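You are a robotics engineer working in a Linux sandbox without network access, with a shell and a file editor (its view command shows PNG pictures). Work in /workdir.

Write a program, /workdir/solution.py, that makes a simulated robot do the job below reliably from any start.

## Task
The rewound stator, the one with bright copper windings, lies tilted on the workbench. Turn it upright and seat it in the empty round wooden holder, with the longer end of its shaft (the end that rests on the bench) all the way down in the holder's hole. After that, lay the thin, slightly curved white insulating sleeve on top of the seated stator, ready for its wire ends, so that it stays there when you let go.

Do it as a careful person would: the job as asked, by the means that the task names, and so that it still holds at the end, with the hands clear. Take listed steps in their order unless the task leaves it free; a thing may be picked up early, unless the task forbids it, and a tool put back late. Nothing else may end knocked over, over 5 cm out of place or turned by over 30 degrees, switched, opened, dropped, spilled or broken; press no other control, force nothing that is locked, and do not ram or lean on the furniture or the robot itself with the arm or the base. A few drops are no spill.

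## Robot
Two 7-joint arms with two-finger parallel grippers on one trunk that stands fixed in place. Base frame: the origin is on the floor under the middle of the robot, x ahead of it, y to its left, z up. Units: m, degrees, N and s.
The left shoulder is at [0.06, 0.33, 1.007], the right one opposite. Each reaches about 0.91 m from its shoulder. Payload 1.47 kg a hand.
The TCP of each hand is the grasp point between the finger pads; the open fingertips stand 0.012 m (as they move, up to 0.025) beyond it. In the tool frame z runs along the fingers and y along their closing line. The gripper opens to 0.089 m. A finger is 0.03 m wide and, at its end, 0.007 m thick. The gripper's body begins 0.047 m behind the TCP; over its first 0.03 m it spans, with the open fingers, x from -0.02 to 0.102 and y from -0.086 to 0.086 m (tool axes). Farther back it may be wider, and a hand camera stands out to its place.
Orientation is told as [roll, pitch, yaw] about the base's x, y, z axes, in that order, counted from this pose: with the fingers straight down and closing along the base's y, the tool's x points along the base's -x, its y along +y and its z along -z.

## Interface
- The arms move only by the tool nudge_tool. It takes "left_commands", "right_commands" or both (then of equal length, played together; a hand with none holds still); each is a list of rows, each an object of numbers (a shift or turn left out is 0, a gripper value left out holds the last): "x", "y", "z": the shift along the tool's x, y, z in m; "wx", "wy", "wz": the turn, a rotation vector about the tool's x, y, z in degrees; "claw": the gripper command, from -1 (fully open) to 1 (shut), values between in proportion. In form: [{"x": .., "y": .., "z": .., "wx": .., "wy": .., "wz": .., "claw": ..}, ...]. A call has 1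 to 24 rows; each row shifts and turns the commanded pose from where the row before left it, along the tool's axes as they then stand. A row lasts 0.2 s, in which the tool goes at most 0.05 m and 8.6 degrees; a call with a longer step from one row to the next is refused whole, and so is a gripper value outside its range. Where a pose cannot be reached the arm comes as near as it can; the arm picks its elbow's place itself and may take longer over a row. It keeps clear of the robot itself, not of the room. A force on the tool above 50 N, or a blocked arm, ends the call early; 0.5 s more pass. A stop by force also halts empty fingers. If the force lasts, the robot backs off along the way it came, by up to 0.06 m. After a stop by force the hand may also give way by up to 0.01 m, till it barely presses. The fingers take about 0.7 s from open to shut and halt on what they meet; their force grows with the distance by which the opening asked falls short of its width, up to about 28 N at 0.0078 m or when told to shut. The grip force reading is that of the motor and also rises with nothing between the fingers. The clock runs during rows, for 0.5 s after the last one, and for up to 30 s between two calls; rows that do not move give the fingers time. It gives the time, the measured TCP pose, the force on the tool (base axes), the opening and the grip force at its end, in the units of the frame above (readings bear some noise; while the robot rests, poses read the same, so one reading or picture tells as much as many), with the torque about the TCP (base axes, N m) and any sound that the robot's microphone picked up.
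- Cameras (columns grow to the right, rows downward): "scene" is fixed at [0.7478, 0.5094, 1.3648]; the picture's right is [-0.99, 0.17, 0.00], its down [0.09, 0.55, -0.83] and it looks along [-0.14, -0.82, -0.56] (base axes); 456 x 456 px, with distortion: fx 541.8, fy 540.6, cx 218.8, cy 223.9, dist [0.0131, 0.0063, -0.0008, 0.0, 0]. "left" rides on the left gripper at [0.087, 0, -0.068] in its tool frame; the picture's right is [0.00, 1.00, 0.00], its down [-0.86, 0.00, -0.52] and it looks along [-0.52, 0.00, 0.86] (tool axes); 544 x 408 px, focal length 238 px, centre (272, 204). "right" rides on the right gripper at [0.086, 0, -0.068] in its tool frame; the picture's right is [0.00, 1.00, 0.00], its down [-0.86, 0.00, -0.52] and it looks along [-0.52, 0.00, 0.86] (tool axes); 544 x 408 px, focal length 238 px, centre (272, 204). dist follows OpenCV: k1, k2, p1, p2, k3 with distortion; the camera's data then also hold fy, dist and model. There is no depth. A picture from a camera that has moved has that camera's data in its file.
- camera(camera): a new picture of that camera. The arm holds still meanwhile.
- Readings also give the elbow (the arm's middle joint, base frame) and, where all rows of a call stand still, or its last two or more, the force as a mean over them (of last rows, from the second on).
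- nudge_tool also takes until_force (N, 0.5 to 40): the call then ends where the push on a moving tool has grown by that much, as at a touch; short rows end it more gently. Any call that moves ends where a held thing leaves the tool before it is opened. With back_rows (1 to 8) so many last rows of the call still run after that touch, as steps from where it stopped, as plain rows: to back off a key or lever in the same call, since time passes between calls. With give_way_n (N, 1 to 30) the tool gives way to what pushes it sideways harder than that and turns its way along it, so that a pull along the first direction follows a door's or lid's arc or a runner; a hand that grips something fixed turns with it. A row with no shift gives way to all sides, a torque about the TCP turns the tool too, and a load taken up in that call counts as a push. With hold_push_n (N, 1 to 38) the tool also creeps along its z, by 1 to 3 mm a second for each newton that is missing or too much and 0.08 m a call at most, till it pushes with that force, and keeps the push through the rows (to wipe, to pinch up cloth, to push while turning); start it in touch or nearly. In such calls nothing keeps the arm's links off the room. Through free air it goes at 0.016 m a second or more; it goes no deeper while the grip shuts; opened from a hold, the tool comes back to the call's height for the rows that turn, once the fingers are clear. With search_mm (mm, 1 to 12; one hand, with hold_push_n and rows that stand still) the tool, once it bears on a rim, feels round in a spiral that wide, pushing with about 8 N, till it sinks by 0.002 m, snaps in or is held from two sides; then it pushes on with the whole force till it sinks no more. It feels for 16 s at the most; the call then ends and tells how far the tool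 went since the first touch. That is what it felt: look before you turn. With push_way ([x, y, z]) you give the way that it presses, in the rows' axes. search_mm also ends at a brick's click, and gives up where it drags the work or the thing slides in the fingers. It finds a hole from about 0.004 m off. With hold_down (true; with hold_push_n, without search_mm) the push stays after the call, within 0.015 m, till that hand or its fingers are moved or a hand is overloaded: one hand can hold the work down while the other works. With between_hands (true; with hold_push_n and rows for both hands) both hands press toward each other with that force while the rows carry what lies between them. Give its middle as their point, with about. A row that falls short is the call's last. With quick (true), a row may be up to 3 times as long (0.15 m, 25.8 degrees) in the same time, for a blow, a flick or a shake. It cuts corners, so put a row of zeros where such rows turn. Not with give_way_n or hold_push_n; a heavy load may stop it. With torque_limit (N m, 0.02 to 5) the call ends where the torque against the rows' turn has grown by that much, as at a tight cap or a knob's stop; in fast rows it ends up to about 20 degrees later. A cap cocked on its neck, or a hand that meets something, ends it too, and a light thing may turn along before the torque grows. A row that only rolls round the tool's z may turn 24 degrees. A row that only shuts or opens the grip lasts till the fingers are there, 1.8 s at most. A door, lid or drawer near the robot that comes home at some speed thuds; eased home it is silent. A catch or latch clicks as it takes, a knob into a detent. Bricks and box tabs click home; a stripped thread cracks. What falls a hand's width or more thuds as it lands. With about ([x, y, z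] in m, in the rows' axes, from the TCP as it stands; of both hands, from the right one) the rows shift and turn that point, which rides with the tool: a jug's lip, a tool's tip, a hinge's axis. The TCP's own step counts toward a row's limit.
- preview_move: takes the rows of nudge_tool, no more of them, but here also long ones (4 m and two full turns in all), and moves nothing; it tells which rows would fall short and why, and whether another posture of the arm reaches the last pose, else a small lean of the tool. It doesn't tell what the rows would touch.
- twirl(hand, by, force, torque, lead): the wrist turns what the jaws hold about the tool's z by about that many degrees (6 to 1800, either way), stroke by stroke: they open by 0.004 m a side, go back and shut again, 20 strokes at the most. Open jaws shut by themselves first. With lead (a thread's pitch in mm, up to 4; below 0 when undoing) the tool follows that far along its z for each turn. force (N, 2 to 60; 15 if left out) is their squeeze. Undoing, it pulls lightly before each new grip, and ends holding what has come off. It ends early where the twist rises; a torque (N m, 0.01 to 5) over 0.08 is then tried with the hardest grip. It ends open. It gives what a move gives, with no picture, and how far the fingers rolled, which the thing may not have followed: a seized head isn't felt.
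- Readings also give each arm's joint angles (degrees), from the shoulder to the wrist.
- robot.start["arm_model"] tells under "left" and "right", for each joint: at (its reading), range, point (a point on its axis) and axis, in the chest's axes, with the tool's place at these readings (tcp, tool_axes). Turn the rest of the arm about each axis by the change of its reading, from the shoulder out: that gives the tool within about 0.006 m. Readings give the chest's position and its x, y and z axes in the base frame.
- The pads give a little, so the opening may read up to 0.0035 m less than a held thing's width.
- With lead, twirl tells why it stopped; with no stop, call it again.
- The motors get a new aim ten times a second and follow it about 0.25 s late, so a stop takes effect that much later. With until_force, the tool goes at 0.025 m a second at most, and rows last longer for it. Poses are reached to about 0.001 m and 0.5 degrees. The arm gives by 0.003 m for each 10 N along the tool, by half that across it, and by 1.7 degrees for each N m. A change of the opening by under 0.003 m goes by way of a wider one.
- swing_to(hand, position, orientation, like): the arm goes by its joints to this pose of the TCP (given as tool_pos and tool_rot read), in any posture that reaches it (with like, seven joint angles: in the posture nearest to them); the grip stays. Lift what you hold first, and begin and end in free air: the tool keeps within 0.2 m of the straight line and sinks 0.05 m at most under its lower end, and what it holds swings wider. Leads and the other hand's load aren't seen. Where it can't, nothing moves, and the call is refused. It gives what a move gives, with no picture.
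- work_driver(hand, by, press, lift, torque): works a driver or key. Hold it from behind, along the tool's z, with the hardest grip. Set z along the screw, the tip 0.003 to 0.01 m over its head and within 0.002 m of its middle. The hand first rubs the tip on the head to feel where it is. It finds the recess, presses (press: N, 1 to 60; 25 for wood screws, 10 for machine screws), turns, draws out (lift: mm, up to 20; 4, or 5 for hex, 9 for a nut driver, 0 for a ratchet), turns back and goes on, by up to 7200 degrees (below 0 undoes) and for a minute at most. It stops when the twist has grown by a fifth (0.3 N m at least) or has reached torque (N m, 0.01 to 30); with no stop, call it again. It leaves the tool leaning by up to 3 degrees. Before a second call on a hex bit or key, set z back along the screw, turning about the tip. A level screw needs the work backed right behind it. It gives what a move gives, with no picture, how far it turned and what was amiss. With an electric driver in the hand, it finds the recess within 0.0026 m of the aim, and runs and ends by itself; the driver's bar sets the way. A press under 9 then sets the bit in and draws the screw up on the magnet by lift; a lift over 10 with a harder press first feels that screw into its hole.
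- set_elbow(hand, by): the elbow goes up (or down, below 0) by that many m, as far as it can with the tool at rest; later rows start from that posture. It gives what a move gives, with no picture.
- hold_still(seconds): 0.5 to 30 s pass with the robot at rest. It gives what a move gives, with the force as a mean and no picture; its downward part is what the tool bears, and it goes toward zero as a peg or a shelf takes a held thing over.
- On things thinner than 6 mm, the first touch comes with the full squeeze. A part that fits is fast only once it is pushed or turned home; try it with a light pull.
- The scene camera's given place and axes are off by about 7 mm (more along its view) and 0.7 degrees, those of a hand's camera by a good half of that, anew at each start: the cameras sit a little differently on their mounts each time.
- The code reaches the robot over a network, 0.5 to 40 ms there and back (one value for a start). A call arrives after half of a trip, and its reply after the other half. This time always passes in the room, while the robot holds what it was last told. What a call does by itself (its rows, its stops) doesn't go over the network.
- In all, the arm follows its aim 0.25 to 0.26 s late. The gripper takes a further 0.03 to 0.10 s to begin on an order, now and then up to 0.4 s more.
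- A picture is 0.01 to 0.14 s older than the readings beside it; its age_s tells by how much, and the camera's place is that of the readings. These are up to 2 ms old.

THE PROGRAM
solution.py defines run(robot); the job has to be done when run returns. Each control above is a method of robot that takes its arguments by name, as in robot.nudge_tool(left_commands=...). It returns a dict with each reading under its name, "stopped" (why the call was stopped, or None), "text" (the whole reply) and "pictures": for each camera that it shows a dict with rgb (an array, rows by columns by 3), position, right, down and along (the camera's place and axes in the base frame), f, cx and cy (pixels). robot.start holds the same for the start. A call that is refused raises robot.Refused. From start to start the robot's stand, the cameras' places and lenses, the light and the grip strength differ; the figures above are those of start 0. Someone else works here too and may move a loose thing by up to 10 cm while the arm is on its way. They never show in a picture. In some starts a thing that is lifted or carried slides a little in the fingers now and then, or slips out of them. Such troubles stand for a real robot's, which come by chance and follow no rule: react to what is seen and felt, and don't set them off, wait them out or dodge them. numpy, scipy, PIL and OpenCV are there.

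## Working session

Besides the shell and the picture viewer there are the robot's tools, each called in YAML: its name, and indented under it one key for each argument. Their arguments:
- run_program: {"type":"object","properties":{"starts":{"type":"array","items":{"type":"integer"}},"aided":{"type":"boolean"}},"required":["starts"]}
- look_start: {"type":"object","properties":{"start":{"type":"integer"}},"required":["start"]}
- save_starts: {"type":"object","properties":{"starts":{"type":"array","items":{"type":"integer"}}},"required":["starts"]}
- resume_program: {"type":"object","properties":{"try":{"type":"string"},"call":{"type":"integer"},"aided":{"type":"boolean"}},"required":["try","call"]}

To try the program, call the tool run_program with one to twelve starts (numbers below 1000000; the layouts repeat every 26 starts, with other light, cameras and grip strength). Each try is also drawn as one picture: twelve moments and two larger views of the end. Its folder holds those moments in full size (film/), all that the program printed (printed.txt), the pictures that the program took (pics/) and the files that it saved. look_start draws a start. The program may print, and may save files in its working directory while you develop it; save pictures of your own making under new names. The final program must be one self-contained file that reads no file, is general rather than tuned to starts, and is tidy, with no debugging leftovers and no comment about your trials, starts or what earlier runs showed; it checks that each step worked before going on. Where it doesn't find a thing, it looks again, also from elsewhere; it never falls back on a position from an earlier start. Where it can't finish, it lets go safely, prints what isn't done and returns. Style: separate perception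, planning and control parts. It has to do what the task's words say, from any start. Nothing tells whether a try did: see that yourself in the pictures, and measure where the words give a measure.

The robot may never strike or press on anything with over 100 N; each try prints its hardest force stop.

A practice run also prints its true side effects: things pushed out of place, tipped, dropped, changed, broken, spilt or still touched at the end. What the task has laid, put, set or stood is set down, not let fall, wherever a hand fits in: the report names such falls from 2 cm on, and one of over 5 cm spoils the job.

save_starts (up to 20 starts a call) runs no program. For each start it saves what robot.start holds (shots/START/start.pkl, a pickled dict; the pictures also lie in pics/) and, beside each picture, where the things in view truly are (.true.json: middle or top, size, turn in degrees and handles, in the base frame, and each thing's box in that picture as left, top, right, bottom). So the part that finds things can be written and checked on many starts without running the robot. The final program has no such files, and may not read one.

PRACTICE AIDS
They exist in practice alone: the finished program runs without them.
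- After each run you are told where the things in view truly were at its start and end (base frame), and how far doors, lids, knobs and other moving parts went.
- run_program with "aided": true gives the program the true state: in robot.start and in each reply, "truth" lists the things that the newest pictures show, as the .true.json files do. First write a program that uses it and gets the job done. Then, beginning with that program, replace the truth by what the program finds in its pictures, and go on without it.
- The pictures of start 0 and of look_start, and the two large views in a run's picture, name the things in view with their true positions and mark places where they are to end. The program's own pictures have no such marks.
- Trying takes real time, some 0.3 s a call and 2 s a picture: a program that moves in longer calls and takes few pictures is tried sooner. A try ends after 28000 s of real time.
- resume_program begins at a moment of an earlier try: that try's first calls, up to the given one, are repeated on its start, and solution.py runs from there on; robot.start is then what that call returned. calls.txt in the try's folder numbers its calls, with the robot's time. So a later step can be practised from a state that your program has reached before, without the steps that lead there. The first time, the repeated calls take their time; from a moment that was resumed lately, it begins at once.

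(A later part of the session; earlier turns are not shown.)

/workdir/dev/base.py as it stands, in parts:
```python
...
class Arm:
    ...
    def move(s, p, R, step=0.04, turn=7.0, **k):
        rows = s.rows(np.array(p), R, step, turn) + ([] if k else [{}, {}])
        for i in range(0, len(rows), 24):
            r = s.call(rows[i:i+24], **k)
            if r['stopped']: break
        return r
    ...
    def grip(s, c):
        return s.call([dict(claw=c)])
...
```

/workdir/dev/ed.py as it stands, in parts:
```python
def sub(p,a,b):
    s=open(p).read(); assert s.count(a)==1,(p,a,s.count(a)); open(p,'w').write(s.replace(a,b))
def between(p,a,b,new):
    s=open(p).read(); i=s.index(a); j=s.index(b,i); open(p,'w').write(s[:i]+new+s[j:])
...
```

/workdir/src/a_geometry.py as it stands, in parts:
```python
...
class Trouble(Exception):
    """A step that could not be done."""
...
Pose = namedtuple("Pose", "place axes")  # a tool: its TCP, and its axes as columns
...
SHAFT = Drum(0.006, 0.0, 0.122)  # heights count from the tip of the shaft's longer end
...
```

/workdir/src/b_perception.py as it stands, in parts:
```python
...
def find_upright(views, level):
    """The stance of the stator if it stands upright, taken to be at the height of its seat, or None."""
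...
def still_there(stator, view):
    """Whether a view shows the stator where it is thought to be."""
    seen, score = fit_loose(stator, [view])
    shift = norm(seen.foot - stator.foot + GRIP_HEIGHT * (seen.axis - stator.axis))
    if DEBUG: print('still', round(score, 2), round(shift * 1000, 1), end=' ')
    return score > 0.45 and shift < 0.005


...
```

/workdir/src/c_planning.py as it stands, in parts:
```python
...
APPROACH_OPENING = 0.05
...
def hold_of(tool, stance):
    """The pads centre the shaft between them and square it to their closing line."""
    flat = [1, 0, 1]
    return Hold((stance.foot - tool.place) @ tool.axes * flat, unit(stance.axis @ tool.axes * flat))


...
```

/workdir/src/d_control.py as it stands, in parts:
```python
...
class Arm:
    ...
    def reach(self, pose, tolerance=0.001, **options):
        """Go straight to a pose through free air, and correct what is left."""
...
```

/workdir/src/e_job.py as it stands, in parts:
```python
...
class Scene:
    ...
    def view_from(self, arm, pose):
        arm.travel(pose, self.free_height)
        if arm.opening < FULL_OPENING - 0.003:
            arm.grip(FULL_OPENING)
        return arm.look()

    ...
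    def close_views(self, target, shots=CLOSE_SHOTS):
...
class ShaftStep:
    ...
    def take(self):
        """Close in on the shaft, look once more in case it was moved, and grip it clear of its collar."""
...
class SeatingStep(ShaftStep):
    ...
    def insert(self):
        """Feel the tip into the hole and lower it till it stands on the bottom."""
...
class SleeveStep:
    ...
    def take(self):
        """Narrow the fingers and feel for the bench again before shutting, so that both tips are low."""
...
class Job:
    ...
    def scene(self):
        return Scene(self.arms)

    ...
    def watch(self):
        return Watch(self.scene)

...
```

```bash
cd /workdir; cat src/c_planning.py src/d_control.py
```

```text
# ======================================================================================
# Planning: postures, viewpoints, grasps and paths
# ======================================================================================

FINGERS_DOWN = np.diag([-1.0, 1.0, -1.0])  # the tool's axes at zero roll, pitch and yaw
CAMERA_PLACE, CAMERA_SIGHT = np.array([0.086, 0.0, -0.068]), unit([-0.517, 0.0, 0.856])
FULL_OPENING, FINGERTIP, FINGER_HALF_WIDTH = 0.089, 0.0245, 0.015


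class Kinematics:
    """One arm's joints, as the robot describes them at the start."""

    def __init__(self, start, hand):
        model = start["arm_model"][hand]
        chest, chest_axes = np.array(start["chest position"]), np.array(start["chest axes"])
        self.zero, self.limits = np.array(model["at"]), np.array(model["range"])
        self.points, self.axes = chest + model["point"] @ chest_axes, unit(model["axis"] @ chest_axes)
        self.tool = Pose(chest + model["tcp"] @ chest_axes, (model["tool_axes"] @ chest_axes).T)
        self.shoulder = self.points[1]
        self.easy = np.array([20.0, 25.0, 0.0, 100.0, 0.0, 0.0, 0.0])  # elbow up, wrist straight

    def outward(self, place):
        """The heading from the shoulder to a place."""
        return heading_of(place - self.shoulder)

    def drawn_up(self, pose, height):
        """The pose taken up to this height at least, and inwards so that it stays in reach."""
        rise = max(0.0, height - pose.place[2])
        return Pose(pose.place + rise * (UP - 0.3 * direction(self.outward(pose.place))), pose.axes)

    def forward(self, joints):
        """The tool's pose, and a point on each joint's axis and that axis."""
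        turns = Rotation.from_rotvec(self.axes * (joints - self.zero)[:, None], degrees=True).as_matrix()
        rotation, shift, points, axes = np.eye(3), np.zeros(3), [], []
        for point, axis, own in zip(self.points, self.axes, turns):
            points.append(rotation @ point + shift)
            axes.append(rotation @ axis)
            rotation = rotation @ own
            shift = points[-1] - rotation @ point
        return Pose(rotation @ self.tool.place + shift, rotation @ self.tool.axes), np.array(points), np.array(axes)

    def solve(self, pose, joints=None):
        """Joint angles for a pose, kept clear of the limits and near the easy posture, or None."""
        joints = self.easy if joints is None else joints
        for step in range(40):
            tool, points, axes = self.forward(joints)
            error = np.r_[pose.place - tool.place, 0.25 * np.radians(turn_vector(pose.axes @ tool.axes.T))]
            if step > 6 and norm(error) < 5e-4:
                return joints
            jacobian = np.vstack([np.cross(axes, tool.place - points).T, 0.25 * axes.T])
            inverse = jacobian.T @ np.linalg.inv(jacobian @ jacobian.T + 2e-4 * np.eye(6))
            relax = (np.eye(7) - inverse @ jacobian) @ (self.easy - joints) * (0.3 if step < 6 else 0.0)
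            change = np.degrees(inverse @ error) + relax
            joints = np.clip(joints + change * min(1, 25 / (np.abs(change).max() + 1e-9)), *(self.limits + [6, -6]).T)
        return None

    def strain(self, poses):
        """How awkward it is to pass through these poses in turn; infinite where one is out of reach."""
        joints, worst = None, 0.0
        for pose in poses:
            joints = self.solve(pose, joints)
            if joints is None:
                return np.inf
            stretch = max(0.0, 50 - joints[3]) / 20
            worst = max(worst, np.sum(((joints - self.easy) / [150, 150, 150, 200, 90, 90, 130]) ** 2) + stretch ** 2)
        return worst


def raised(pose, height):
    return Pose(pose.place + height * UP, pose.axes)


def leaning(heading, lean, spin=0.0):
    """Tool axes with the fingers leaning from straight down towards a heading.

    Without spin, the camera is on the far side and the fingers close across the heading.
    """
    return turn(UP, heading) @ turn(Y, -lean) @ turn(UP, 180 + spin) @ FINGERS_DOWN


def astride(arm, point, along, pitch, bank):
    """Tool axes that close across a level line, pitched along it and banked away from the shoulder."""
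    side = np.sign(wrap(arm.outward(point) - along))
    return turn(direction(along), side * bank) @ leaning(along, pitch)


def viewpoint(target, axes, distance):
    """The tool pose at which the camera looks at a target from this distance."""
    return Pose(target - axes @ (distance * CAMERA_SIGHT + CAMERA_PLACE), axes)


def hand_boxes(opening):
    """The fingers, the gripper's body, its camera and the wrist, as pairs of corners in tool axes."""
    gap, half = opening / 2, FINGER_HALF_WIDTH
    finger = np.array([[(-half, gap, -0.012), (half, gap + 0.011, FINGERTIP)],
                       [(-half, gap, -0.047), (half, gap + 0.024, -0.012)]])
    body = [[(-0.02, -0.086, -0.077), (0.03, 0.086, -0.047)],
            [(0.03, -0.025, -0.090), (0.102, 0.025, -0.047)],
            [(-0.045, -0.045, -0.250), (0.045, 0.045, -0.077)]]
    return np.sort(np.concatenate([finger, finger * [1, -1, 1], body]), axis=1)


def clearance(pose, opening, points):
    """The distance from the hand to the nearest of these points."""
    boxes, local = hand_boxes(opening), ((points - pose.place) @ pose.axes)[:, None]
    return norm(local - np.clip(local, boxes[:, 0], boxes[:, 1])).min(initial=1.0)


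def lowest(pose, opening):
    """The height of the hand's lowest corner."""
    return pose.place[2] + (hand_boxes(opening) * pose.axes[2]).min(1).sum(1).min()


def bulk_penalty(pose, level):
    """A cost for bringing the hand's bulky parts down among the things on the bench."""
    bottom = pose.place[2] + (hand_boxes(FULL_OPENING)[4:] * pose.axes[2]).min(1).sum(1).min()
    return max(0.0, level + 0.10 - bottom) / 0.06


def easiest(arm, options, failure):
    """Of (cost, poses, plan) options, the plan whose cost plus the strain of its poses is least."""
    least, chosen = np.inf, None
    for cost, poses, plan in sorted(options, key=lambda option: option[0]):
        if cost < least and (total := cost + arm.strain(poses)) < least:
            least, chosen = total, plan
    if chosen is None:
        raise Trouble(failure)
    return chosen


def working_heading(arm, place):
    """The way in which the fingers point while they hold the stator over a place."""
    return arm.outward(place) + 8


def plan_lookout(arm, target, heading, other_hand):
    """A pose from which to see a target from about this heading, clear of the other hand's poses."""
    corners = [np.where(choice, *box) for box in hand_boxes(FULL_OPENING) for choice in product((0, 1), repeat=3)]
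    busy = np.array([pose.place + corners @ pose.axes.T for pose in other_hand]).reshape(-1, 3)
    options = []
    for aside, tilt, roll, distance in product((-20, -8, 0, 10), (58, 50), (-120, -90, -60), np.arange(0.29, 0.55, 0.04)):
        back = direction(heading + aside, tilt)
        axes = frame(-back, UP) @ turn(UP, roll) @ turn(Y, angle_between(CAMERA_SIGHT, UP) - 10)
        pose = Pose(target + distance * back - axes @ CAMERA_PLACE, axes)
        if lowest(pose, FULL_OPENING) > target[2] + 0.045 and clearance(pose, FULL_OPENING, busy) > 0.025:
            options.append((abs(aside) / 100 + abs(tilt - 58) / 25 + 6 * distance, [pose], pose))
    return easiest(arm, options, "the holder cannot be watched from the side")


# ---- The stator ----

Hold = namedtuple("Hold", "foot axis")  # the held stator's stance in tool axes
# end: where the gripped end points; poses: the tool's, from its approach on; path: see uprighting
StatorPlan = namedtuple("StatorPlan", "end poses path")
APPROACH_OPENING = 0.05
SLANTS = (72, 60, 84, 90, 45, 30, 12)  # of the fingers to the shaft; the first is the best


def hold_of(tool, stance):
    """The pads centre the shaft between them and square it to their closing line."""
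    flat = [1, 0, 1]
    return Hold((stance.foot - tool.place) @ tool.axes * flat, unit(stance.axis @ tool.axes * flat))


def held_stance(tool, hold):
    return Stance(tool.place + tool.axes @ hold.foot, tool.axes @ hold.axis)


def tool_for(hold, stance, axes):
    """The tool pose, near the given axes, that brings the held stator to a stance."""
    axes = turn_onto(axes @ hold.axis, stance.axis) @ axes
    return Pose(stance.foot - axes @ hold.foot, axes)


def shaft_grasp(stator, roll, slant):
    """A grasp of the shaft's short end: slant is 0 end on and 90 from the side, roll 0 from above."""
    axes = frame(-stator.axis, turn(stator.axis, roll) @ -UP) @ turn(Y, slant)
    cosine, sine, _ = direction(slant)
    corner = (FINGERTIP - 0.007) * max(cosine, 0) + FINGER_HALF_WIDTH * sine
    return Pose(stator.foot + (COLLAR.high + 0.001 + corner) * stator.axis - 0.007 * axes[:, 2], axes)


def backed_off(pose):
    return Pose(pose.place - 0.055 * pose.axes[:, 2], pose.axes)


def room_for(poses, holder):
    """Whether the hand keeps off the bench and the holder in these poses."""
    stand = HOLDER.surface(holder)
    return all(lowest(pose, APPROACH_OPENING) > holder.foot[2] + 0.006
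               and clearance(pose, APPROACH_OPENING, stand) > 0.006 for pose in poses)


def tilting(stator, end_tilt, yaw, rolling=0.0, drift=0.0, lift=0.0):
    """The (stance, rotation) steps that tilt the stator to an angle and yaw it about its core.

    rolling is 1 as it would roll and 0 with its core at rest; drift moves it along x as well.
    It stays on the bench until it is nearly upright, as the pads cannot bear its torque before.
    """
    start, hinge, shares = tilt_of(stator), np.cross(stator.axis, UP), np.linspace(0, 1, 21)
    tilts, yaws = start + shares * (end_tilt - start), yaw * shares ** 2
    heights = np.array([core_height(tilt) for tilt in tilts])
    forward = heights[:, None] * direction(heading_of(stator.axis) + yaws)
    shifts = rolling * cumulative_trapezoid(forward, np.radians(tilts), axis=0, initial=0)
    shifts[:, 0] += drift * shares
    shifts[:, 2] = heights - heights[0] + lift * np.maximum(0.0, 1 - tilts / min(start, 34))
    rotations = [turn(UP, about) @ turn(hinge, start - tilt) for about, tilt in zip(yaws, tilts)]
    return [(stator_at(core_of(stator) + shift, rotation @ stator.axis), rotation)
            for shift, rotation in zip(shifts, rotations)]


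def uprighting(stator, axes, heading, holder):
    """The (stance, tool axes) steps that stand the stator up and leave the tool facing a heading.

    It is drawn abreast of the holder, within easy reach and away from the bench's edge,
    unless the holder's base is in the way of its tip.
    """
    yaw = wrap(heading + 90 - heading_of(turn_onto(stator.axis, UP) @ -axes[:, 1]))
    drift = np.clip(holder.foot[0] - core_of(stator)[0], -0.06, 0.06)
    steps = tilting(stator, 0.0, yaw, drift=drift, lift=0.010)
    if min(apart(stance.foot, holder.foot) for stance, _ in steps[5:]) < BASE.radius + 0.012:
        steps = tilting(stator, 0.0, yaw, rolling=1.0, lift=0.010 + BASE.high)
    return [(stance, rotation @ axes) for stance, rotation in steps]


def carrying_axis(place, holder):
    """The stator's axis on its way: leaning a little, so that it would not topple off the bench."""
    return direction(heading_of(X + 0.6 * direction(heading_of(place - holder.foot))), 7.0)


def plan_seating(arm, stator, holder, blocked_ways):
    """The best way to take the loose stator by its short end, stand it up and bring it to the holder."""
    heading, solid, options = working_heading(arm, holder.foot), STATOR.surface(stator), []
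    for roll, slant in product(range(-180, 180, 20), SLANTS):
        grasp = shaft_grasp(stator, roll, slant)
        if grasp.axes[2, 2] > -0.2 or clearance(grasp, APPROACH_OPENING, solid) < 0.004:
            continue
        hold, path = hold_of(grasp, stator), uprighting(stator, grasp.axes, heading, holder)
        poses = [backed_off(grasp)] + [tool_for(hold, *step) for step in path[::4]]
        if not room_for(poses, holder):
            continue
        poses += [tool_for(hold, Stance(holder.foot + height * UP, UP), path[-1][1]) for height in (0.07, 0.0)]
        swing = angle_between(grasp.axes[:, 1], poses[-1].axes[:, 1])
        cost = max(bulk_penalty(pose, holder.foot[2]) for pose in poses)
        cost += swing / 120 + abs(slant - SLANTS[0]) / 40 + sum(angle_between(grasp.axes[:, 2], way) < 25 for way in blocked_ways)
        options.append((cost, poses, StatorPlan(stator.axis, poses, path)))
    return easiest(arm, options, "the stator lies where the hand cannot take it")


def tipping(stator, yaw, holder):
    """The (stance, rotation) steps that roll the stator back onto its long end, or None.

    It is pulled farther than it would roll, so that it cannot wedge where it slides,
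    and is then pushed back from the bench's front edge, beyond the holder's middle.
    """
    steps = tilting(stator, ON_RIM - 20, yaw, rolling=1.4)[::2]
    last, rotation = steps[-1]
    push = max(0.0, holder.foot[0] + 0.014 - core_of(last)[0]) * X
    steps += [(Stance(last.foot + share * push, last.axis), rotation) for share in (0.5, 1.0)]
    cores = np.array([core_of(stance) for stance, _ in steps])
    room = apart(cores, holder.foot)
    on_bench = cores[:, 0].min() > min(cores[0, 0], holder.foot[0] - BASE.radius) - 0.008
    return steps if on_bench and room.min() > min(room[0], CORE.radius + BOSS.radius) - 0.004 else None


def plan_tipping(arm, stator, holder):
    """The best way to take a stator that has rolled over by its long end, and tip it back."""
    ways = {yaw: tipping(stator, yaw, holder) for yaw in range(-120, 121, 40)}
    solid, options = STATOR.surface(stator), []
    for flip, pitch, bank in product((0, 180), range(-14, 50, 7), (0, 12, 24)):
        axes = astride(arm, stator.foot, heading_of(stator.axis) + flip, pitch, bank)
        grasp = Pose(stator.foot + 0.024 * stator.axis - 0.007 * axes[:, 2], axes)
        if clearance(grasp, APPROACH_OPENING, solid) < 0.004:
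            continue
        for yaw in filter(ways.get, ways):
            poses = [Pose(stance.foot + rotation @ (grasp.place - stator.foot), rotation @ axes)
                     for stance, rotation in ways[yaw]]
            if room_for(poses, holder):
                poses.insert(0, backed_off(grasp))
                cost = bulk_penalty(poses[-1], holder.foot[2]) + (bank / 20) ** 2 + abs(yaw) / 80
                options.append((cost, poses, StatorPlan(-stator.axis, poses, None)))
    return easiest(arm, options, "the stator has rolled over where the hand cannot tip it back")


# ---- The sleeve ----

Pinch = namedtuple("Pinch", "pose pitch opening overhang")  # overhang: from the fingers to its middle
NARROW_OPENING, RELEASE_OPENING = 0.008, 0.011


def pinch_pose(arm, point, along, pitch, bank):
    """The pose with the fingertips' lowest corners astride a line at a point."""
    axes, low_corner = astride(arm, point, along, pitch, bank), -FINGER_HALF_WIDTH * min(0.8, pitch / 25)
    return Pose(point - axes @ [low_corner, 0, FINGERTIP], axes)


def plan_pick(arm, sleeve, stator):
    """How to pinch the sleeve, at its middle if there is room. Fingers set askew turn it into line."""
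    shares = np.array([0.0, -0.4, 0.4, -0.75, 0.75])
    points, options = sleeve_line(sleeve, shares)[0] - SLEEVE_RADIUS * UP, []
    solid = np.concatenate([STATOR.surface(stator), HOLDER.surface(holder_under(stator))])
    solid = solid[solid[:, 2] > points[:, 2].min() + 0.005]
    ways = product((1, -1), range(-60, 61, 20), range(0, 49, 12), (0, 4, 8, 12))
    for (share, point), (facing, skew, pitch, bank) in product(zip(shares, points), ways):
        pose = pinch_pose(arm, point, sleeve.heading + 90 * (1 - facing) + skew, pitch, bank)
        opening = 0.018 + abs(skew) * 0.0002
        if pose.axes[:, 2] @ direction(arm.outward(point)) < -0.2:
            continue
        if all(clearance(raised(pose, height), opening, solid) > 0.006 for height in (0.0, 0.03)):
            cost = (bank / 11) ** 2 + (pitch / 45) ** 2 + (skew / 45) ** 2 + 1.5 * abs(share)
            pinch = Pinch(pose, pitch, opening, -facing * share * SLEEVE_CHORD / 2)
            options.append((cost, [raised(pose, 0.03), raised(pose, -0.005)], pinch))
    return easiest(arm, options, "the sleeve lies where the hand cannot take it")


def carrying_pose(arm, pose, stator):
    """The pose lifted straight up over the stator's top, and leant outwards if the reach needs it."""
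    place = np.r_[pose.place[:2], stator.foot[2] + SHAFT.high + FINGERTIP + 0.008]
    lifted = {lean: Pose(place, turn(direction(arm.outward(place) - 90), lean) @ pose.axes) for lean in (0, 6, 12, 20)}
    return easiest(arm, [(lean / 40, [high], high) for lean, high in lifted.items()],
                   "the sleeve cannot be lifted over the stator")


def plan_laying(arm, pinch, stator, wires):
    """The pose that lays the held sleeve along the windings, clear of the shaft and the wire ends."""
    start, solid, options = carrying_pose(arm, pinch.pose, stator), STATOR.surface(stator), []
    shaft = solid[solid[:, 2] > stator.foot[2] + WINDINGS.high + 0.002]
    for heading, side, bank, tip in product(range(0, 360, 15), (-90, 90), (0, 7, 14), (-8, 0, 8)):
        middle = stator.foot + WINDINGS.high * UP + 0.028 * direction(heading)
        point = middle - pinch.overhang * direction(heading + side)
        pose = pinch_pose(arm, point, heading + side, max(0, pinch.pitch + tip), bank)
        swing = turn_vector(pose.axes @ start.axes.T)
        if norm(swing) < 150 and clearance(pose, RELEASE_OPENING, shaft) > 0.003:
            halfway = Pose((start.place + pose.place) / 2, turn(swing + 1e-9, norm(swing) / 2) @ start.axes)
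            crowding = wires[np.arange(heading - 50, heading + 51) % 360].mean() / wires.mean()
            cost = 1.5 * crowding + norm(swing) / 400 + (bank / 25) ** 2 + (tip / 15) ** 2
            options.append((cost, [halfway, raised(pose, 0.02)], pose))
    return easiest(arm, options, "the top of the stator is out of reach")


# ======================================================================================
# Control: moving the arms and the fingers
# ======================================================================================

ROWS_PER_CALL = 24


class Arm:
    """One arm, with its gripper and its camera."""

    def __init__(self, robot, hand):
        self.robot, self.hand, self.reply = robot, hand, robot.start
        self.model = Kinematics(robot.start, hand)
        self.camera = Camera(robot.start["pictures"][hand])

    def reading(self, name):
        return np.array(self.reply[f"{self.hand}_{name}"], float)

    @property
    def pose(self):
        axes = Rotation.from_euler("xyz", self.reading("tool_rot"), degrees=True).as_matrix() @ FINGERS_DOWN
        return Pose(self.reading("tool_pos"), axes)

    @property
    def opening(self):
        return float(self.reading("grip_width"))

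    def is_at(self, pose, tolerance=0.003):
        here = self.pose
        return norm(pose.place - here.place) < tolerance and norm(turn_vector(pose.axes @ here.axes.T)) < 2

    def look(self):
        return View(self.robot.camera(camera=self.hand)["pictures"][self.hand], self.camera)

    def play(self, rows, **options):
        """Play the rows; returns why the arm stopped early, or None."""
        for first in range(0, len(rows), ROWS_PER_CALL):
            commands = {f"{self.hand}_commands": rows[first:first + ROWS_PER_CALL]}
            self.reply = self.robot.nudge_tool(**commands, **options)
            if self.reply["stopped"]:
                return self.reply["stopped"]
        return None

    def rest(self, rows=2):
        """Let the arm settle and renew its readings."""
        self.play([{}] * rows)

    def grip(self, opening):
        self.play([{"claw": float(np.clip(1 - 2 * opening / FULL_OPENING, -1, 1))}])

    def rows_through(self, poses, step):
        rows, last = [], self.pose
        for pose in poses:
            shift, twist = pose.place - last.place, turn_vector(last.axes.T @ pose.axes)
            count = int(max(norm(shift) / step, norm(twist) / 7.0)) + 1
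            for i in range(count):
                axes = last.axes @ Rotation.from_rotvec(twist * i / count, degrees=True).as_matrix()
                values = np.r_[shift @ axes, twist] / count
                rows.append(dict(zip(("x", "y", "z", "wx", "wy", "wz"), values.tolist())))
            last = pose
        return rows

    def move(self, *poses, step=0.03, until_force=None):
        """Go straight through the poses; returns why the arm stopped early, or None."""
        options = {"until_force": until_force} if until_force else {}
        return self.play(self.rows_through(poses, step) + [{}], **options)

    def reach(self, pose, tolerance=0.001, **options):
        """Go straight to a pose through free air, and correct what is left."""
        for _ in range(3):
            if self.move(pose, **options):
                raise Blocked(f"the {self.hand} hand was stopped on its way")
            if self.is_at(pose, tolerance):
                return
        if not self.is_at(pose):
            raise Trouble(f"the {self.hand} hand fell short of its aim")

    def feel_down(self, depth, step, force):
        """Go straight down, by this depth at most; returns whether something was met."""
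        return bool(self.move(raised(self.pose, -depth), step=step, until_force=force))

    def rise_to(self, height):
        """Draw the hand up, and a little towards the shoulder, if it is below this height."""
        here = self.pose
        if here.place[2] < height - 0.005:
            self.move(self.model.drawn_up(here, height))

    def swing(self, pose):
        """Go to a pose by the joints, in an easy posture if there is a way to it."""
        joints = self.model.solve(pose)
        if joints is None:
            raise Trouble(f"a pose is out of the {self.hand} arm's reach")
        angles = Rotation.from_matrix(pose.axes @ FINGERS_DOWN).as_euler("xyz", degrees=True)
        for posture in ({"like": joints.tolist()}, {}):
            try:
                self.reply = self.robot.swing_to(hand=self.hand, position=pose.place.tolist(),
                                                 orientation=angles.tolist(), **posture)
                return
            except self.robot.Refused:
                continue
        raise Trouble(f"the {self.hand} arm finds no way to a pose")

    def travel(self, pose, height):
        """Go to a pose, crossing over at this height at least and feeling the way down from there."""
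        self.rise_to(height)
        self.swing(self.model.drawn_up(pose, height))
        self.reach(pose, 0.003, until_force=10 if pose.place[2] < height else None)
```

```bash
cd /workdir; cat src/e_job.py; cat dev/debug_tail.py
```

```text
# ======================================================================================
# The job
# ======================================================================================

ATTEMPTS = 7
USUAL_BENCH = 0.75  # only to aim the first pictures; the true height is measured

# Rounds of wide views, each further round from elsewhere:
# (hand, x and y aimed at, the tool's heading, lean and spin, distance).
SURVEYS = [[("left", 0.72, 0.12, -15, 35, 0, 0.45), ("left", 0.72, 0.02, -25, 45, -50, 0.42),
            ("right", 0.72, -0.25, 5, 31, 0, 0.47), ("right", 0.72, -0.15, 15, 35, 50, 0.42),
            ("right", 0.72, -0.18, 10, 58, 0, 0.42)],
           [("left", 0.72, 0.25, 0, 40, 0, 0.45), ("right", 0.72, -0.42, -15, 40, 0, 0.45),
            ("right", 0.85, -0.15, 20, 45, 0, 0.45), ("right", 0.70, -0.05, 30, 40, -40, 0.42)]]
CLOSE_SHOTS = [(60, 0.27), (33, 0.22)]  # (the tool's lean, distance): slanting, and from above
LOW_SHOT = (82, 0.30)  # this one sees under the stator's core
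PARKING = {"left": Pose(np.array([0.52, 0.36, 1.10]), leaning(0, 35)),
           "right": Pose(np.array([0.52, -0.36, 1.10]), leaning(0, 35))}

CARRYING_GAP = 0.018  # how high the shaft's tip passes over the holder
# Where to try next, across and along the closing line, when the tip lands on the hole's rim.
PECKS = 0.001 * np.array([(0, 0), (0, 1.2), (0, -1.2), (0, 0), (1.3, 0), (-1.3, 0), (0, 2.4), (0, -2.4),
                          (1.5, 1.5), (-1.5, -1.5), (1.5, -1.5), (-1.5, 1.5), (0, 3.6), (0, -3.6)])


class Scene:
    """Takes pictures from where they are needed and keeps the cameras calibrated."""

    def __init__(self, arms):
        self.arms, self.level = arms, USUAL_BENCH
        self.album = self.wide = self.survey(SURVEYS[0])
        self.level = bench_level(calibrate(self.album))

    @property
    def free_height(self):
        """A height at which the TCP passes over everything on the bench."""
        return self.level + 0.19

    def view_from(self, arm, pose):
        arm.travel(pose, self.free_height)
        if arm.opening < FULL_OPENING - 0.003:
            arm.grip(FULL_OPENING)
        return arm.look()

    def views_from(self, shots):
        """The views of those (arm, pose) shots that can be taken."""
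        views = []
        for arm, pose in shots:
            try:
                views.append(self.view_from(arm, pose))
            except Trouble:
                continue
        if not views:
            raise Trouble("no place to look from can be reached")
        return views

    def park(self, hand):
        if not self.arms[hand].is_at(PARKING[hand], 0.02):
            self.arms[hand].travel(PARKING[hand], self.free_height)

    def survey(self, shots):
        views = []
        for hand, other in (("left", "right"), ("right", "left")):
            self.park(other)
            views += self.views_from((self.arms[hand], viewpoint(np.array([x, y, self.level]), leaning(*way), distance))
                                     for who, x, y, *way, distance in shots if who == hand)
        return views

    def close_views(self, target, shots=CLOSE_SHOTS):
        self.park("left")
        arm = self.arms["right"]
        heading = arm.model.outward(target)
        views = self.views_from((arm, viewpoint(target, leaning(heading, lean), distance)) for lean, distance in shots)
        if len(self.album) < 10:
            self.album = self.album + views
            calibrate(self.album)
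        return views

    def side_view(self, foot, right_poses=()):
        """The left hand's view of the holder's place, along the right hand's closing line."""
        self.park("right")
        arm, heading = self.arms["left"], working_heading(self.arms["right"].model, foot) + 90
        target = np.r_[foot[:2], self.level + BOSS.high]
        return self.view_from(arm, plan_lookout(arm.model, target, heading, right_poses))

    def locate(self, name, find, place_of, hint, shots=CLOSE_SHOTS):
        """Find a thing in close views: by a hint, by the last wide views, or by new ones."""
        def rough_finds():
            yield hint
            yield find(self.wide)
            for survey in SURVEYS:
                self.wide = self.survey(survey)
                yield find(self.wide)

        for rough in filter(None, rough_finds()):
            for _ in range(2):
                views = self.close_views(place_of(rough), shots)
                found = find(views)
                if not found:
                    break
                if norm(place_of(found) - place_of(rough)) < 0.04:
                    return found
                rough = found
        raise Trouble(f"the {name} is nowhere to be seen")


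class Watch:
    """The left hand's camera, standing beside the holder while the stator is put in."""

    def __init__(self, scene):
        self.scene, self.arm = scene, scene.arms["left"]
        self.holder = self.offset = None  # offset: what is left between the two cameras' calibrations

    def take_post(self, right_poses):
        view = self.scene.side_view(self.holder.foot, right_poses)
        if self.offset is None:
            seen = refit_holder(self.holder, [view])
            if DEBUG: note('offset', seen and self.holder.foot - seen.foot)
            if not seen or norm(seen.foot - self.holder.foot) > 0.007:
                raise Trouble("the holder is not where it was")
            self.offset = self.holder.foot - seen.foot

    def look(self):
        """A new view; the holder's place is renewed if it has moved."""
        view = self.arm.look()
        view.place = view.place + self.offset
        holder = refit_holder(self.holder, [view]) or find_holder([view], self.holder.foot[2])
        if holder and norm(holder.foot - self.holder.foot) > 0.0007:
            self.holder = holder
        if DEBUG: note('watch', self.holder.foot, holder and holder.foot - self.holder.foot)
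        return view, holder is not None


class ShaftStep:
    """A step that holds the stator by its shaft."""

    def __init__(self, scene, stator, plan):
        self.scene, self.arm, self.stator, self.plan = scene, scene.arms["right"], stator, plan
        self.hold = None

    @property
    def holding(self):
        return self.arm.opening > SHAFT.radius

    def check_grip(self):
        if not self.holding:
            raise Trouble("the stator slipped out of the fingers")

    def take(self):
        """Close in on the shaft, look once more in case it was moved, and grip it clear of its collar."""
        approach, grasp = self.plan.poses[:2]
        if not still_there(self.stator, self.scene.view_from(self.arm, approach)):
            raise Trouble("the stator is not where it was")
        self.arm.grip(APPROACH_OPENING)
        for extra in (0.0, 0.003, 0.006):
            self.arm.reach(Pose(grasp.place + extra * self.plan.end, grasp.axes), step=0.005, until_force=8)
            self.arm.grip(0.0)
            if abs(self.arm.opening - 2 * SHAFT.radius) < 0.0016:
                self.hold = hold_of(self.arm.pose, self.stator)
                return
            self.arm.grip(APPROACH_OPENING)
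        raise Trouble("the fingers did not close on the shaft")


class TippingStep(ShaftStep):
    """One attempt to tip a stator that has rolled over back onto its long end."""

    def __init__(self, scene, stator, holder):
        super().__init__(scene, stator, plan_tipping(scene.arms["right"].model, stator, holder))

    def run(self):
        self.take()
        self.arm.move(*self.plan.poses[2:], step=0.006, until_force=25)
        self.arm.grip(APPROACH_OPENING)
        self.arm.move(backed_off(self.arm.pose), step=0.015)


class SeatingStep(ShaftStep):
    """One attempt to take the loose stator, stand it up and seat it."""

    def __init__(self, scene, stator, watch, blocked_ways):
        model = scene.arms["right"].model
        super().__init__(scene, stator, plan_seating(model, stator, watch.holder, blocked_ways))
        self.watch, self.heading = watch, working_heading(model, watch.holder.foot)

    def run(self):
        self.watch.take_post(self.plan.poses)
        self.take()
        try:
            self.bring_over_hole()
            self.insert()
        except Trouble:
            self.put_back()
            raise
        finally:
            self.let_go()

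    @property
    def stance(self):
        return held_stance(self.arm.pose, self.hold)

    def height_over(self, level):
        return self.stance.foot[2] - self.watch.holder.foot[2] - level

    def carry(self, *path, **options):
        """Move the held stator through (stance, tool axes) steps; returns whether it met something."""
        stopped = self.arm.move(*(tool_for(self.hold, *step) for step in path), **{"step": 0.012, **options})
        self.check_grip()
        if stopped and "until_force" not in options:
            raise Blocked("the stator met something on its way")
        return bool(stopped)

    def upright_at(self, foot):
        return Stance(foot, UP), self.plan.path[-1][1]

    def over_hole(self, height, offset=(0, 0)):
        closing = direction(self.heading + 90)
        aside = offset[0] * np.cross(closing, UP) + offset[1] * closing
        return self.upright_at(mouth_of(self.watch.holder) + height * UP + aside)

    def check_hold(self, lowest_seen=0.0):
        """See how the stator sits in the fingers now; returns whether the holder is in view too."""
        self.arm.rest(1)
        self.check_grip()
        view, holder_seen = self.watch.look()
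        stance = find_held(self.stance, self.arm.pose, view, lowest_seen)
        if stance:
            self.hold = hold_of(self.arm.pose, stance)
        if DEBUG: note('hold', self.hold.foot, self.hold.axis, 'tip', self.stance.foot - self.watch.holder.foot, 'axis', self.stance.axis)
        return stance is not None and holder_seen

    def bring_over_hole(self):
        """Stand the stator up, see how it is held, and carry it up and across."""
        (stand, _), axes = self.plan.path[-1]
        axis = carrying_axis(stand, self.watch.holder)
        self.carry(*self.plan.path[1:-3], (Stance(stand, axis), axes))
        self.check_hold()
        over = mouth_of(self.watch.holder) + CARRYING_GAP * UP
        self.carry(*((Stance(foot, axis), axes) for foot in (np.r_[stand[:2], over[2]], over)))

    def aim(self, offset):
        """Bring the tip to just above the hole, upright, correcting by what the watch sees."""
        for _ in range(6):
            if not self.check_hold():
                raise Trouble("the stator and the holder cannot be made out from the side")
            hover = self.over_hole(0.006, offset)
            miss = hover[0].foot - self.stance.foot
            if norm(miss[:2]) < 0.0008 and abs(miss[2]) < 0.004 and angle_between(self.stance.axis, UP) < 1.5:
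                return
            if norm(miss[:2]) > 0.008 or miss[2] > 0.004:
                high = self.over_hole(0.014, offset)
                self.carry(self.upright_at(np.r_[self.stance.foot[:2], high[0].foot[2]]), high)
            self.carry(hover, step=0.008)

    def lower(self, depth, step, force):
        """Lower the stator straight down until it meets something; returns whether it did."""
        touched = self.arm.feel_down(depth, step, force)
        self.check_grip()
        return touched

    def insert(self):
        """Feel the tip into the hole and lower it till it stands on the bottom."""
        for offset in PECKS:
            self.aim(offset)
            if not self.lower(self.height_over(BOSS.high) + 0.008, 0.0015, 4):
                break
            if DEBUG: note('peck failed', offset, self.height_over(BOSS.high))
            self.arm.move(raised(self.arm.pose, 0.006), step=0.004)
        else:
            raise Trouble("the shaft does not find the hole")
        for force in (6, 12, 18):
            touched = self.lower(self.height_over(HOLE.low) + 0.008, 0.003, force)
            if touched and self.height_over(HOLE.low) > 0.004:
                self.check_hold(BOSS.high)
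            if DEBUG: note('bottom', touched, self.height_over(HOLE.low))
            if touched and self.height_over(HOLE.low) < 0.005:
                return
        raise Trouble("the shaft sticks in the hole")

    def put_back(self):
        """Lay a stator that is still held back on the bench, the way it came."""
        if not self.holding:
            return
        stand = self.plan.path[-1][0].foot
        if apart(self.stance.foot, stand) > 0.02:
            height = mouth_of(self.watch.holder)[2] + CARRYING_GAP
            self.carry(*(self.upright_at(np.r_[foot[:2], height]) for foot in (self.stance.foot, stand)))
        done = np.argmin([angle_between(stance.axis, self.stance.axis) for stance, _ in self.plan.path])
        self.carry(*self.plan.path[done::-1], until_force=15)

    def let_go(self):
        self.arm.grip(APPROACH_OPENING)
        self.arm.move(raised(self.arm.pose, 0.045), step=0.015)


class SleeveStep:
    """One attempt to pinch the sleeve and lay it on the seated stator."""

    def __init__(self, scene, sleeve, stator, wires):
        self.scene, self.arm = scene, scene.arms["right"]
        self.sleeve, self.stator, self.wires = sleeve, stator, wires
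        self.pinch = None

    def run(self):
        self.close_in()
        self.take()
        try:
            self.lay()
        except Trouble:
            self.put_back()
            raise
        finally:
            self.let_go()

    @property
    def holding(self):
        """The pads give so much that the sleeve may read as a fraction of its width."""
        return self.arm.opening > 0.0003

    def close_in(self):
        """Bring the hand over the sleeve, following it if it has been moved."""
        for _ in range(3):
            self.pinch = plan_pick(self.arm.model, self.sleeve, self.stator)
            view = self.scene.view_from(self.arm, raised(self.pinch.pose, 0.03))
            seen = find_sleeve_near([view], self.sleeve.middle, 0.12, self.sleeve.slope)
            if not seen:
                break
            shift = seen.middle - self.sleeve.middle
            if DEBUG: note('sleeve', self.sleeve.middle, 'seen', shift, 'pitch', self.pinch.pitch, 'over', float(self.pinch.overhang), 'open', self.pinch.opening, 'bank', np.degrees(np.arcsin(self.pinch.pose.axes[2, 1])))
            if abs(shift @ direction(seen.heading + 90)) < 0.003 and norm(shift) < 0.008:
                return
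            self.sleeve = seen
        raise Trouble("the sleeve is not where it was")

    def touch_down(self, pose):
        """Lower the hand to about this pose until it meets something; returns whether it did."""
        self.arm.reach(raised(pose, 0.014), 0.0015, step=0.005, until_force=6)
        return self.arm.feel_down(0.022, 0.0015, 3)

    def take(self):
        """Narrow the fingers and feel for the bench again before shutting, so that both tips are low."""
        self.arm.grip(self.pinch.opening)
        self.touch_down(self.pinch.pose)
        self.arm.grip(NARROW_OPENING)
        self.arm.feel_down(0.005, 0.001, 3)
        self.arm.grip(0.0)
        if DEBUG: note('pinch', self.arm.pose.place - self.pinch.pose.place, self.arm.opening)
        if not self.holding or self.arm.opening > NARROW_OPENING:
            self.let_go()
            raise Trouble("the fingers did not close on the sleeve")

    def carry_over(self, pose):
        """Carry the sleeve straight up and across, so that it stays above the bench."""
        for way in (self.arm.pose, pose):
            stopped = self.arm.move(carrying_pose(self.arm.model, way, self.stator), step=0.015)
            if not self.holding:
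                raise Trouble("the sleeve slipped out of the fingers")
            if stopped:
                raise Trouble("the sleeve met something on its way")

    def lay(self):
        """Bring the sleeve over the stator, following that if it has been moved, and set it down."""
        for _ in range(3):
            place = plan_laying(self.arm.model, self.pinch, self.stator, self.wires)
            if DEBUG: note('lay at', heading_of(place.place + FINGERTIP * place.axes[:, 2] - self.stator.foot), np.degrees(np.arcsin(place.axes[2, :2])).round().tolist(), (self.wires[::20] * 1000).round().astype(int).tolist())
            self.carry_over(place)
            seen = find_upright([self.arm.look()], self.scene.level)
            if DEBUG: note('before laying', seen and seen.foot - self.stator.foot)
            if not seen or norm(seen.foot - self.stator.foot) < 0.006:
                break
            self.stator = seen
        touched = self.touch_down(place)
        if DEBUG: note('laid', self.arm.pose.place - place.place, self.arm.opening)
        if not touched:
            raise Trouble("the top of the stator is not where it was")

    def put_back(self):
        """Lay a sleeve that is still held back where it was taken."""
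        if self.holding:
            self.carry_over(self.pinch.pose)
            self.touch_down(self.pinch.pose)

    def let_go(self):
        self.arm.grip(RELEASE_OPENING)
        self.arm.move(raised(self.arm.pose, 0.04), step=0.008)


class Job:
    """The two steps of the job, each of which can be tried again until its result is seen."""

    def __init__(self, robot):
        self.arms = {hand: Arm(robot, hand) for hand in ("left", "right")}
        self.stator = self.sleeve = self.seated = self.top_views = None
        self.blocked_ways = []

    @cached_property
    def scene(self):
        return Scene(self.arms)

    @cached_property
    def watch(self):
        return Watch(self.scene)

    def locate_stator(self):
        self.stator = self.scene.locate("stator", lambda views: find_stator(views, self.scene.level),
                                        core_of, self.stator, [LOW_SHOT] + CLOSE_SHOTS)
        if DEBUG: note('stator', self.stator.foot + 0.061 * self.stator.axis, heading_of(self.stator.axis), tilt_of(self.stator), versus_truth(self.arms['right'].robot, self.stator))

    def locate_holder(self):
        """Find the holder anew, unless the stator covers the place where it was last seen."""
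        last = self.watch.holder
        if last is None or apart(core_of(self.stator), last.foot) > CORE.radius + BASE.radius:
            self.watch.holder = self.scene.locate("empty holder", lambda views: find_holder(views, self.scene.level),
                                                  mouth_of, last)
            if DEBUG: note('holder', self.watch.holder.foot, 'level', self.scene.level)
            self.scene.level = self.watch.holder.foot[2]

    def locate_sleeve(self):
        self.sleeve = self.scene.locate("sleeve", lambda views: find_sleeve(views, self.scene.level),
                                        lambda sleeve: sleeve.middle, self.sleeve)

    def stator_stands_at(self, seat):
        """Look from above: does the stator stand upright at about this place?"""
        self.top_views = self.scene.close_views(seat.foot + WINDINGS.high * UP)
        found = find_upright(self.top_views, self.scene.level)
        if DEBUG: note('stands', found and found.foot - seat.foot)
        self.seated = found or self.seated
        return found is not None

    def stator_is_seated(self):
        """Look from above and from the side: does the stator stand in the holder, all the way down?"""
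        if not self.watch.holder or not self.stator_stands_at(seat_of(self.watch.holder)):
            return False
        view = self.scene.side_view(self.seated.foot)
        return holder_shows_under(self.seated, view) and gap_under(self.seated, view) < 0.006

    def tip_back(self):
        """Tip a stator back that has rolled over; one on its rim may also be taken as it is."""
        try:
            TippingStep(self.scene, self.stator, self.watch.holder).run()
        except Trouble:
            if tilt_of(self.stator) > ON_RIM + 12:
                raise
        self.locate_stator()

    def seat_stator(self):
        if self.stator_is_seated():
            return
        self.locate_stator()
        self.locate_holder()
        if tilt_of(self.stator) > ON_RIM - 12:
            self.tip_back()
        step = SeatingStep(self.scene, self.stator, self.watch, self.blocked_ways)
        try:
            step.run()
        except Blocked:
            self.blocked_ways.append(step.plan.poses[0].axes[:, 2])
            raise
        if not self.stator_is_seated():
            raise Trouble("the stator is not seen all the way down in the holder")

    def sleeve_is_laid(self):
        """Look at the stator from above: does the sleeve lie on it?"""
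        if not self.stator_stands_at(self.seated):
            raise Trouble("the stator is no longer seen in the holder")
        top = self.seated.foot + (WINDINGS.high + SLEEVE_RADIUS) * UP
        sleeve = find_sleeve_near(self.top_views, top, CORE.radius)
        if DEBUG: note('sleeve on top', sleeve and sleeve.middle - top)
        return sleeve is not None and norm(sleeve.middle - top) < WINDINGS.radius

    def lay_sleeve(self):
        if self.sleeve and self.sleeve_is_laid():
            return
        wires = wire_evidence(self.top_views[-1], self.seated)
        self.locate_sleeve()
        SleeveStep(self.scene, self.sleeve, self.seated, wires).run()
        if not self.sleeve_is_laid():
            raise Trouble("the sleeve is not seen on top of the stator")

    def clear_hands(self):
        for hand, arm in self.arms.items():
            try:
                arm.travel(PARKING[hand], PARKING[hand].place[2] - 0.12)
            except Trouble as trouble:
                print(f"The {hand} hand is not parked: {trouble}.")


def succeeds(step):
    """Run a step until it works, a few times at the most."""
    for _ in range(ATTEMPTS):
        try:
            step()
            return True
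        except Trouble as trouble:
            print(f"Trouble: {trouble}.")
    return False


def run(robot):
    job = Job(robot)
    if not succeeds(job.seat_stator):
        print("Not done: the stator is not seated, and the sleeve is not laid on it.")
    elif not succeeds(job.lay_sleeve):
        print("Not done: the sleeve is not lying on the seated stator.")
    else:
        print("Done: the stator is seated and the sleeve lies on top of it.")
    job.clear_hands()


DEBUG = True
import builtins as _b, pickle as _p
_out = None
def print(*a, **k):
    _b.print(*a, **k, file=_out); _out.flush()
    if a and isinstance(a[0], str) and a[0].startswith(('Trouble', 'Done', 'Not done', 'The ')): _b.print(*a)
def note(*a):
    print(*[(np.round(x * 1000, 1).tolist() if isinstance(x, np.ndarray) and np.abs(x).max() < 2 else round(float(x), 4) if isinstance(x, float) else x) for x in a])
class _Spy:
    def __init__(s, r): s.r = r; s.start = r.start; s.Refused = r.Refused; s.log = []; s.n = 0
    def __getattr__(s, name):
        def f(**k):
            s.n += 1
            try: r = getattr(s.r, name)(**k)
            except s.r.Refused as e:
                print('#', s.n, name, 'REFUSED', str(e)[:200]); raise
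            s.log.append((name, k, r)); h = k.get('hand') or k.get('camera') or ('left' if 'left_commands' in k else 'right')
            if name == 'camera': print('#', s.n, 'camera', h, end=' ')
            else:
                extra = [l[:110] for l in r['text'].split('\n') if 'reach' in l or 'heard' in l or 'clear' in l]
                print('#', s.n, r['time_s'], name[:5], h[0], len(k.get(h + '_commands', [])), [round(1000 * x) for x in r[h + '_tool_pos']], [round(x) for x in r[h + '_joint angles']], 'w', r[h + '_grip_width'], 'Fz', r[h + '_contact_force'][2], (r['stopped'] or '')[:70], *extra)
            return r
        return f
_run = run
def run(robot):
    global _out
    _out = open('out.txt', 'w'); spy = _Spy(robot)
    try: _run(spy)
    finally: _p.dump((robot.start, spy.log), open('log.pkl', 'wb'))
def versus_truth(spy, stator):
    for n, k, r in spy.log[::-1]:
        if n == 'camera':
            for t in r.get('truth') or []:
                if t['name'] == 'rewound stator':
                    return 'TRUE %s yaw %s tilt %s err %s' % (t['centre'], t['yaw'], t.get('tilt'), np.round((stator.foot + .061 * stator.axis - t['centre']) * 1000, 1))
            return ''
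```

```bash
cd /workdir; cat > /tmp/e1.py <<'EOF'
import sys; sys.path.insert(0,'dev'); from ed import *
sub(J, "ATTEMPTS = 7", "ATTEMPTS = 12")
# views_from no longer raises: callers decide
sub(J, '''            except Trouble:
                continue
        if not views:
            raise Trouble("no place to look from can be reached")
        return views
''', '''            except Trouble:
                continue
        return views
''')
sub(J, '''                views = self.close_views(place_of(rough), shots)
                found = find(views)
''', '''                views = self.close_views(place_of(rough), shots)
                found = views and find(views)
''')
sub(J, '''                                     for who, x, y, *way, distance in shots if who == hand)
        return views
''', '''                                     for who, x, y, *way, distance in shots if who == hand)
        if not views:
            raise Trouble("no place to look from can be reached")
        return views
''')
sub(J, '''        found = find_upright(self.top_views, self.scene.level)
''', '''        if not self.top_views:
            raise Trouble("the holder cannot be looked at from above")
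        found = find_upright(self.top_views, self.scene.level)
''')
sub(J, '''            self.scene.level = self.watch.holder.foot[2]
''', '''            self.scene.level, self.watch.offset = self.watch.holder.foot[2], None
''')
sub(D, '''            self.reply = self.robot.nudge_tool(**commands, **options)
''', '''            try:
                self.reply = self.robot.nudge_tool(**commands, **options)
            except self.robot.Refused as refusal:
                raise Trouble(f"the {self.hand} arm refuses a move ({refusal})") from refusal
''')
between(J, '''    def take(self):
        """Close in on the shaft''', '''class TippingStep''', '''    def take(self):
        """Close in on the shaft, look once more in case it was moved, and grip it."""
        approach, grasp = self.plan.poses[:2]
        if not still_there(self.stator, self.scene.view_from(self.arm, approach)):
            raise Trouble("the stator is not where it was")
        try:
            self.close_on_shaft(grasp)
        except Trouble:
            self.arm.move(approach, step=0.015)
            raise
        self.hold = hold_of(self.arm.pose, self.stator)

    def close_on_shaft(self, grasp):
        """Shut the fingers, and again nearer to the end if they caught the thicker collar."""
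        for extra in (0.0, 0.003, 0.006):
            self.arm.grip(APPROACH_OPENING)
            self.arm.reach(Pose(grasp.place + extra * self.plan.end, grasp.axes), step=0.005, until_force=8)
            self.arm.grip(0.0)
            if abs(self.arm.opening - 2 * SHAFT.radius) < 0.0016:
                return
        self.arm.grip(APPROACH_OPENING)
        raise Trouble("the fingers did not close on the shaft")


''')
EOF
python3 /tmp/e1.py; cat dev/ed.py; sed -n '/def close_on_shaft/,/^class SeatingStep/p' src/e_job.py; cat dev/x_sleeve.py; cat dev/o.sh
```

```text
def sub(p,a,b):
    s=open(p).read(); assert s.count(a)==1,(p,a,s.count(a)); open(p,'w').write(s.replace(a,b))
def between(p,a,b,new):
    s=open(p).read(); i=s.index(a); j=s.index(b,i); open(p,'w').write(s[:i]+new+s[j:])
G,P,C,D,J=['/workdir/src/'+n for n in ('a_geometry.py','b_perception.py','c_planning.py','d_control.py','e_job.py')]
    def close_on_shaft(self, grasp):
        """Shut the fingers, and again nearer to the end if they caught the thicker collar."""
        for extra in (0.0, 0.003, 0.006):
            self.arm.grip(APPROACH_OPENING)
            self.arm.reach(Pose(grasp.place + extra * self.plan.end, grasp.axes), step=0.005, until_force=8)
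            self.arm.grip(0.0)
            if abs(self.arm.opening - 2 * SHAFT.radius) < 0.0016:
                return
        self.arm.grip(APPROACH_OPENING)
        raise Trouble("the fingers did not close on the shaft")


class TippingStep(ShaftStep):
    """One attempt to tip a stator that has rolled over back onto its long end."""

    def __init__(self, scene, stator, holder):
        super().__init__(scene, stator, plan_tipping(scene.arms["right"].model, stator, holder))

    def run(self):
        self.take()
        self.arm.move(*self.plan.poses[2:], step=0.006, until_force=25)
        self.arm.grip(APPROACH_OPENING)
        self.arm.move(backed_off(self.arm.pose), step=0.015)


class SeatingStep(ShaftStep):

import time as _t
_rng = np.random.default_rng(int(_t.time() * 1000) % 2 ** 31); _drops = [0]
_lay = SleeveStep.lay; ATTEMPTS = 5
def _dropping(self):
    if _drops[0] >= 2 or abs(self.pinch.overhang) > 0: return _lay(self)
    _drops[0] += 1
    place = plan_laying(self.arm.model, self.pinch, self.stator, self.wires)
    poses = [carrying_pose(self.arm.model, way, self.stator) for way in (self.arm.pose, place)]
    rows = self.arm.rows_through(poses, 0.015); n0 = len(self.arm.rows_through(poses[:1], 0.015))
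    k = n0 + int(round((len(rows) - n0) * (1 - (_rng.uniform(0.058, 0.075) - 0.02) / max(0.06, apart(poses[0].place, poses[1].place))))); k = max(k, n0 - 2)
    rows = rows[:k + 2]; rows[k]['claw'] = 1 - 2 * 0.012 / FULL_OPENING
    self.arm.play(rows[:k]); self.arm.play(rows[k:]); self.arm.rest(3)
    note('DROP at row', k - n0, 'tcp', self.arm.pose.place - self.stator.foot)
    self.arm.grip(0.0); raise Trouble('dropped on purpose')
SleeveStep.lay = _dropping
_loc = Job.locate_sleeve
def _located(self):
    try: _loc(self)
    finally:
        T = [t['centre'] for n, k, r in self.arms['right'].robot.log if n == 'camera' for t in r.get('truth') or [] if 'sleeve' in t['name']]
        note('SLEEVE', self.sleeve and self.sleeve.middle - self.seated.foot, self.sleeve and (round(self.sleeve.heading), self.sleeve.slope), 'true', T and np.array(T[-1]) - self.seated.foot)
Job.locate_sleeve = _located
#!/bin/bash
# notes only
sed -E 's/# [0-9]+ [0-9.]+ (nudge|swing) [lr] [0-9]+ \[[^]]*\] \[[^]]*\] w [0-9.-]+ Fz [0-9.-]+ *//; s/camera //; s/the force on the tool changed by.*/force/' /workdir/runs/$1/out.txt | grep -v '^ *$'
```

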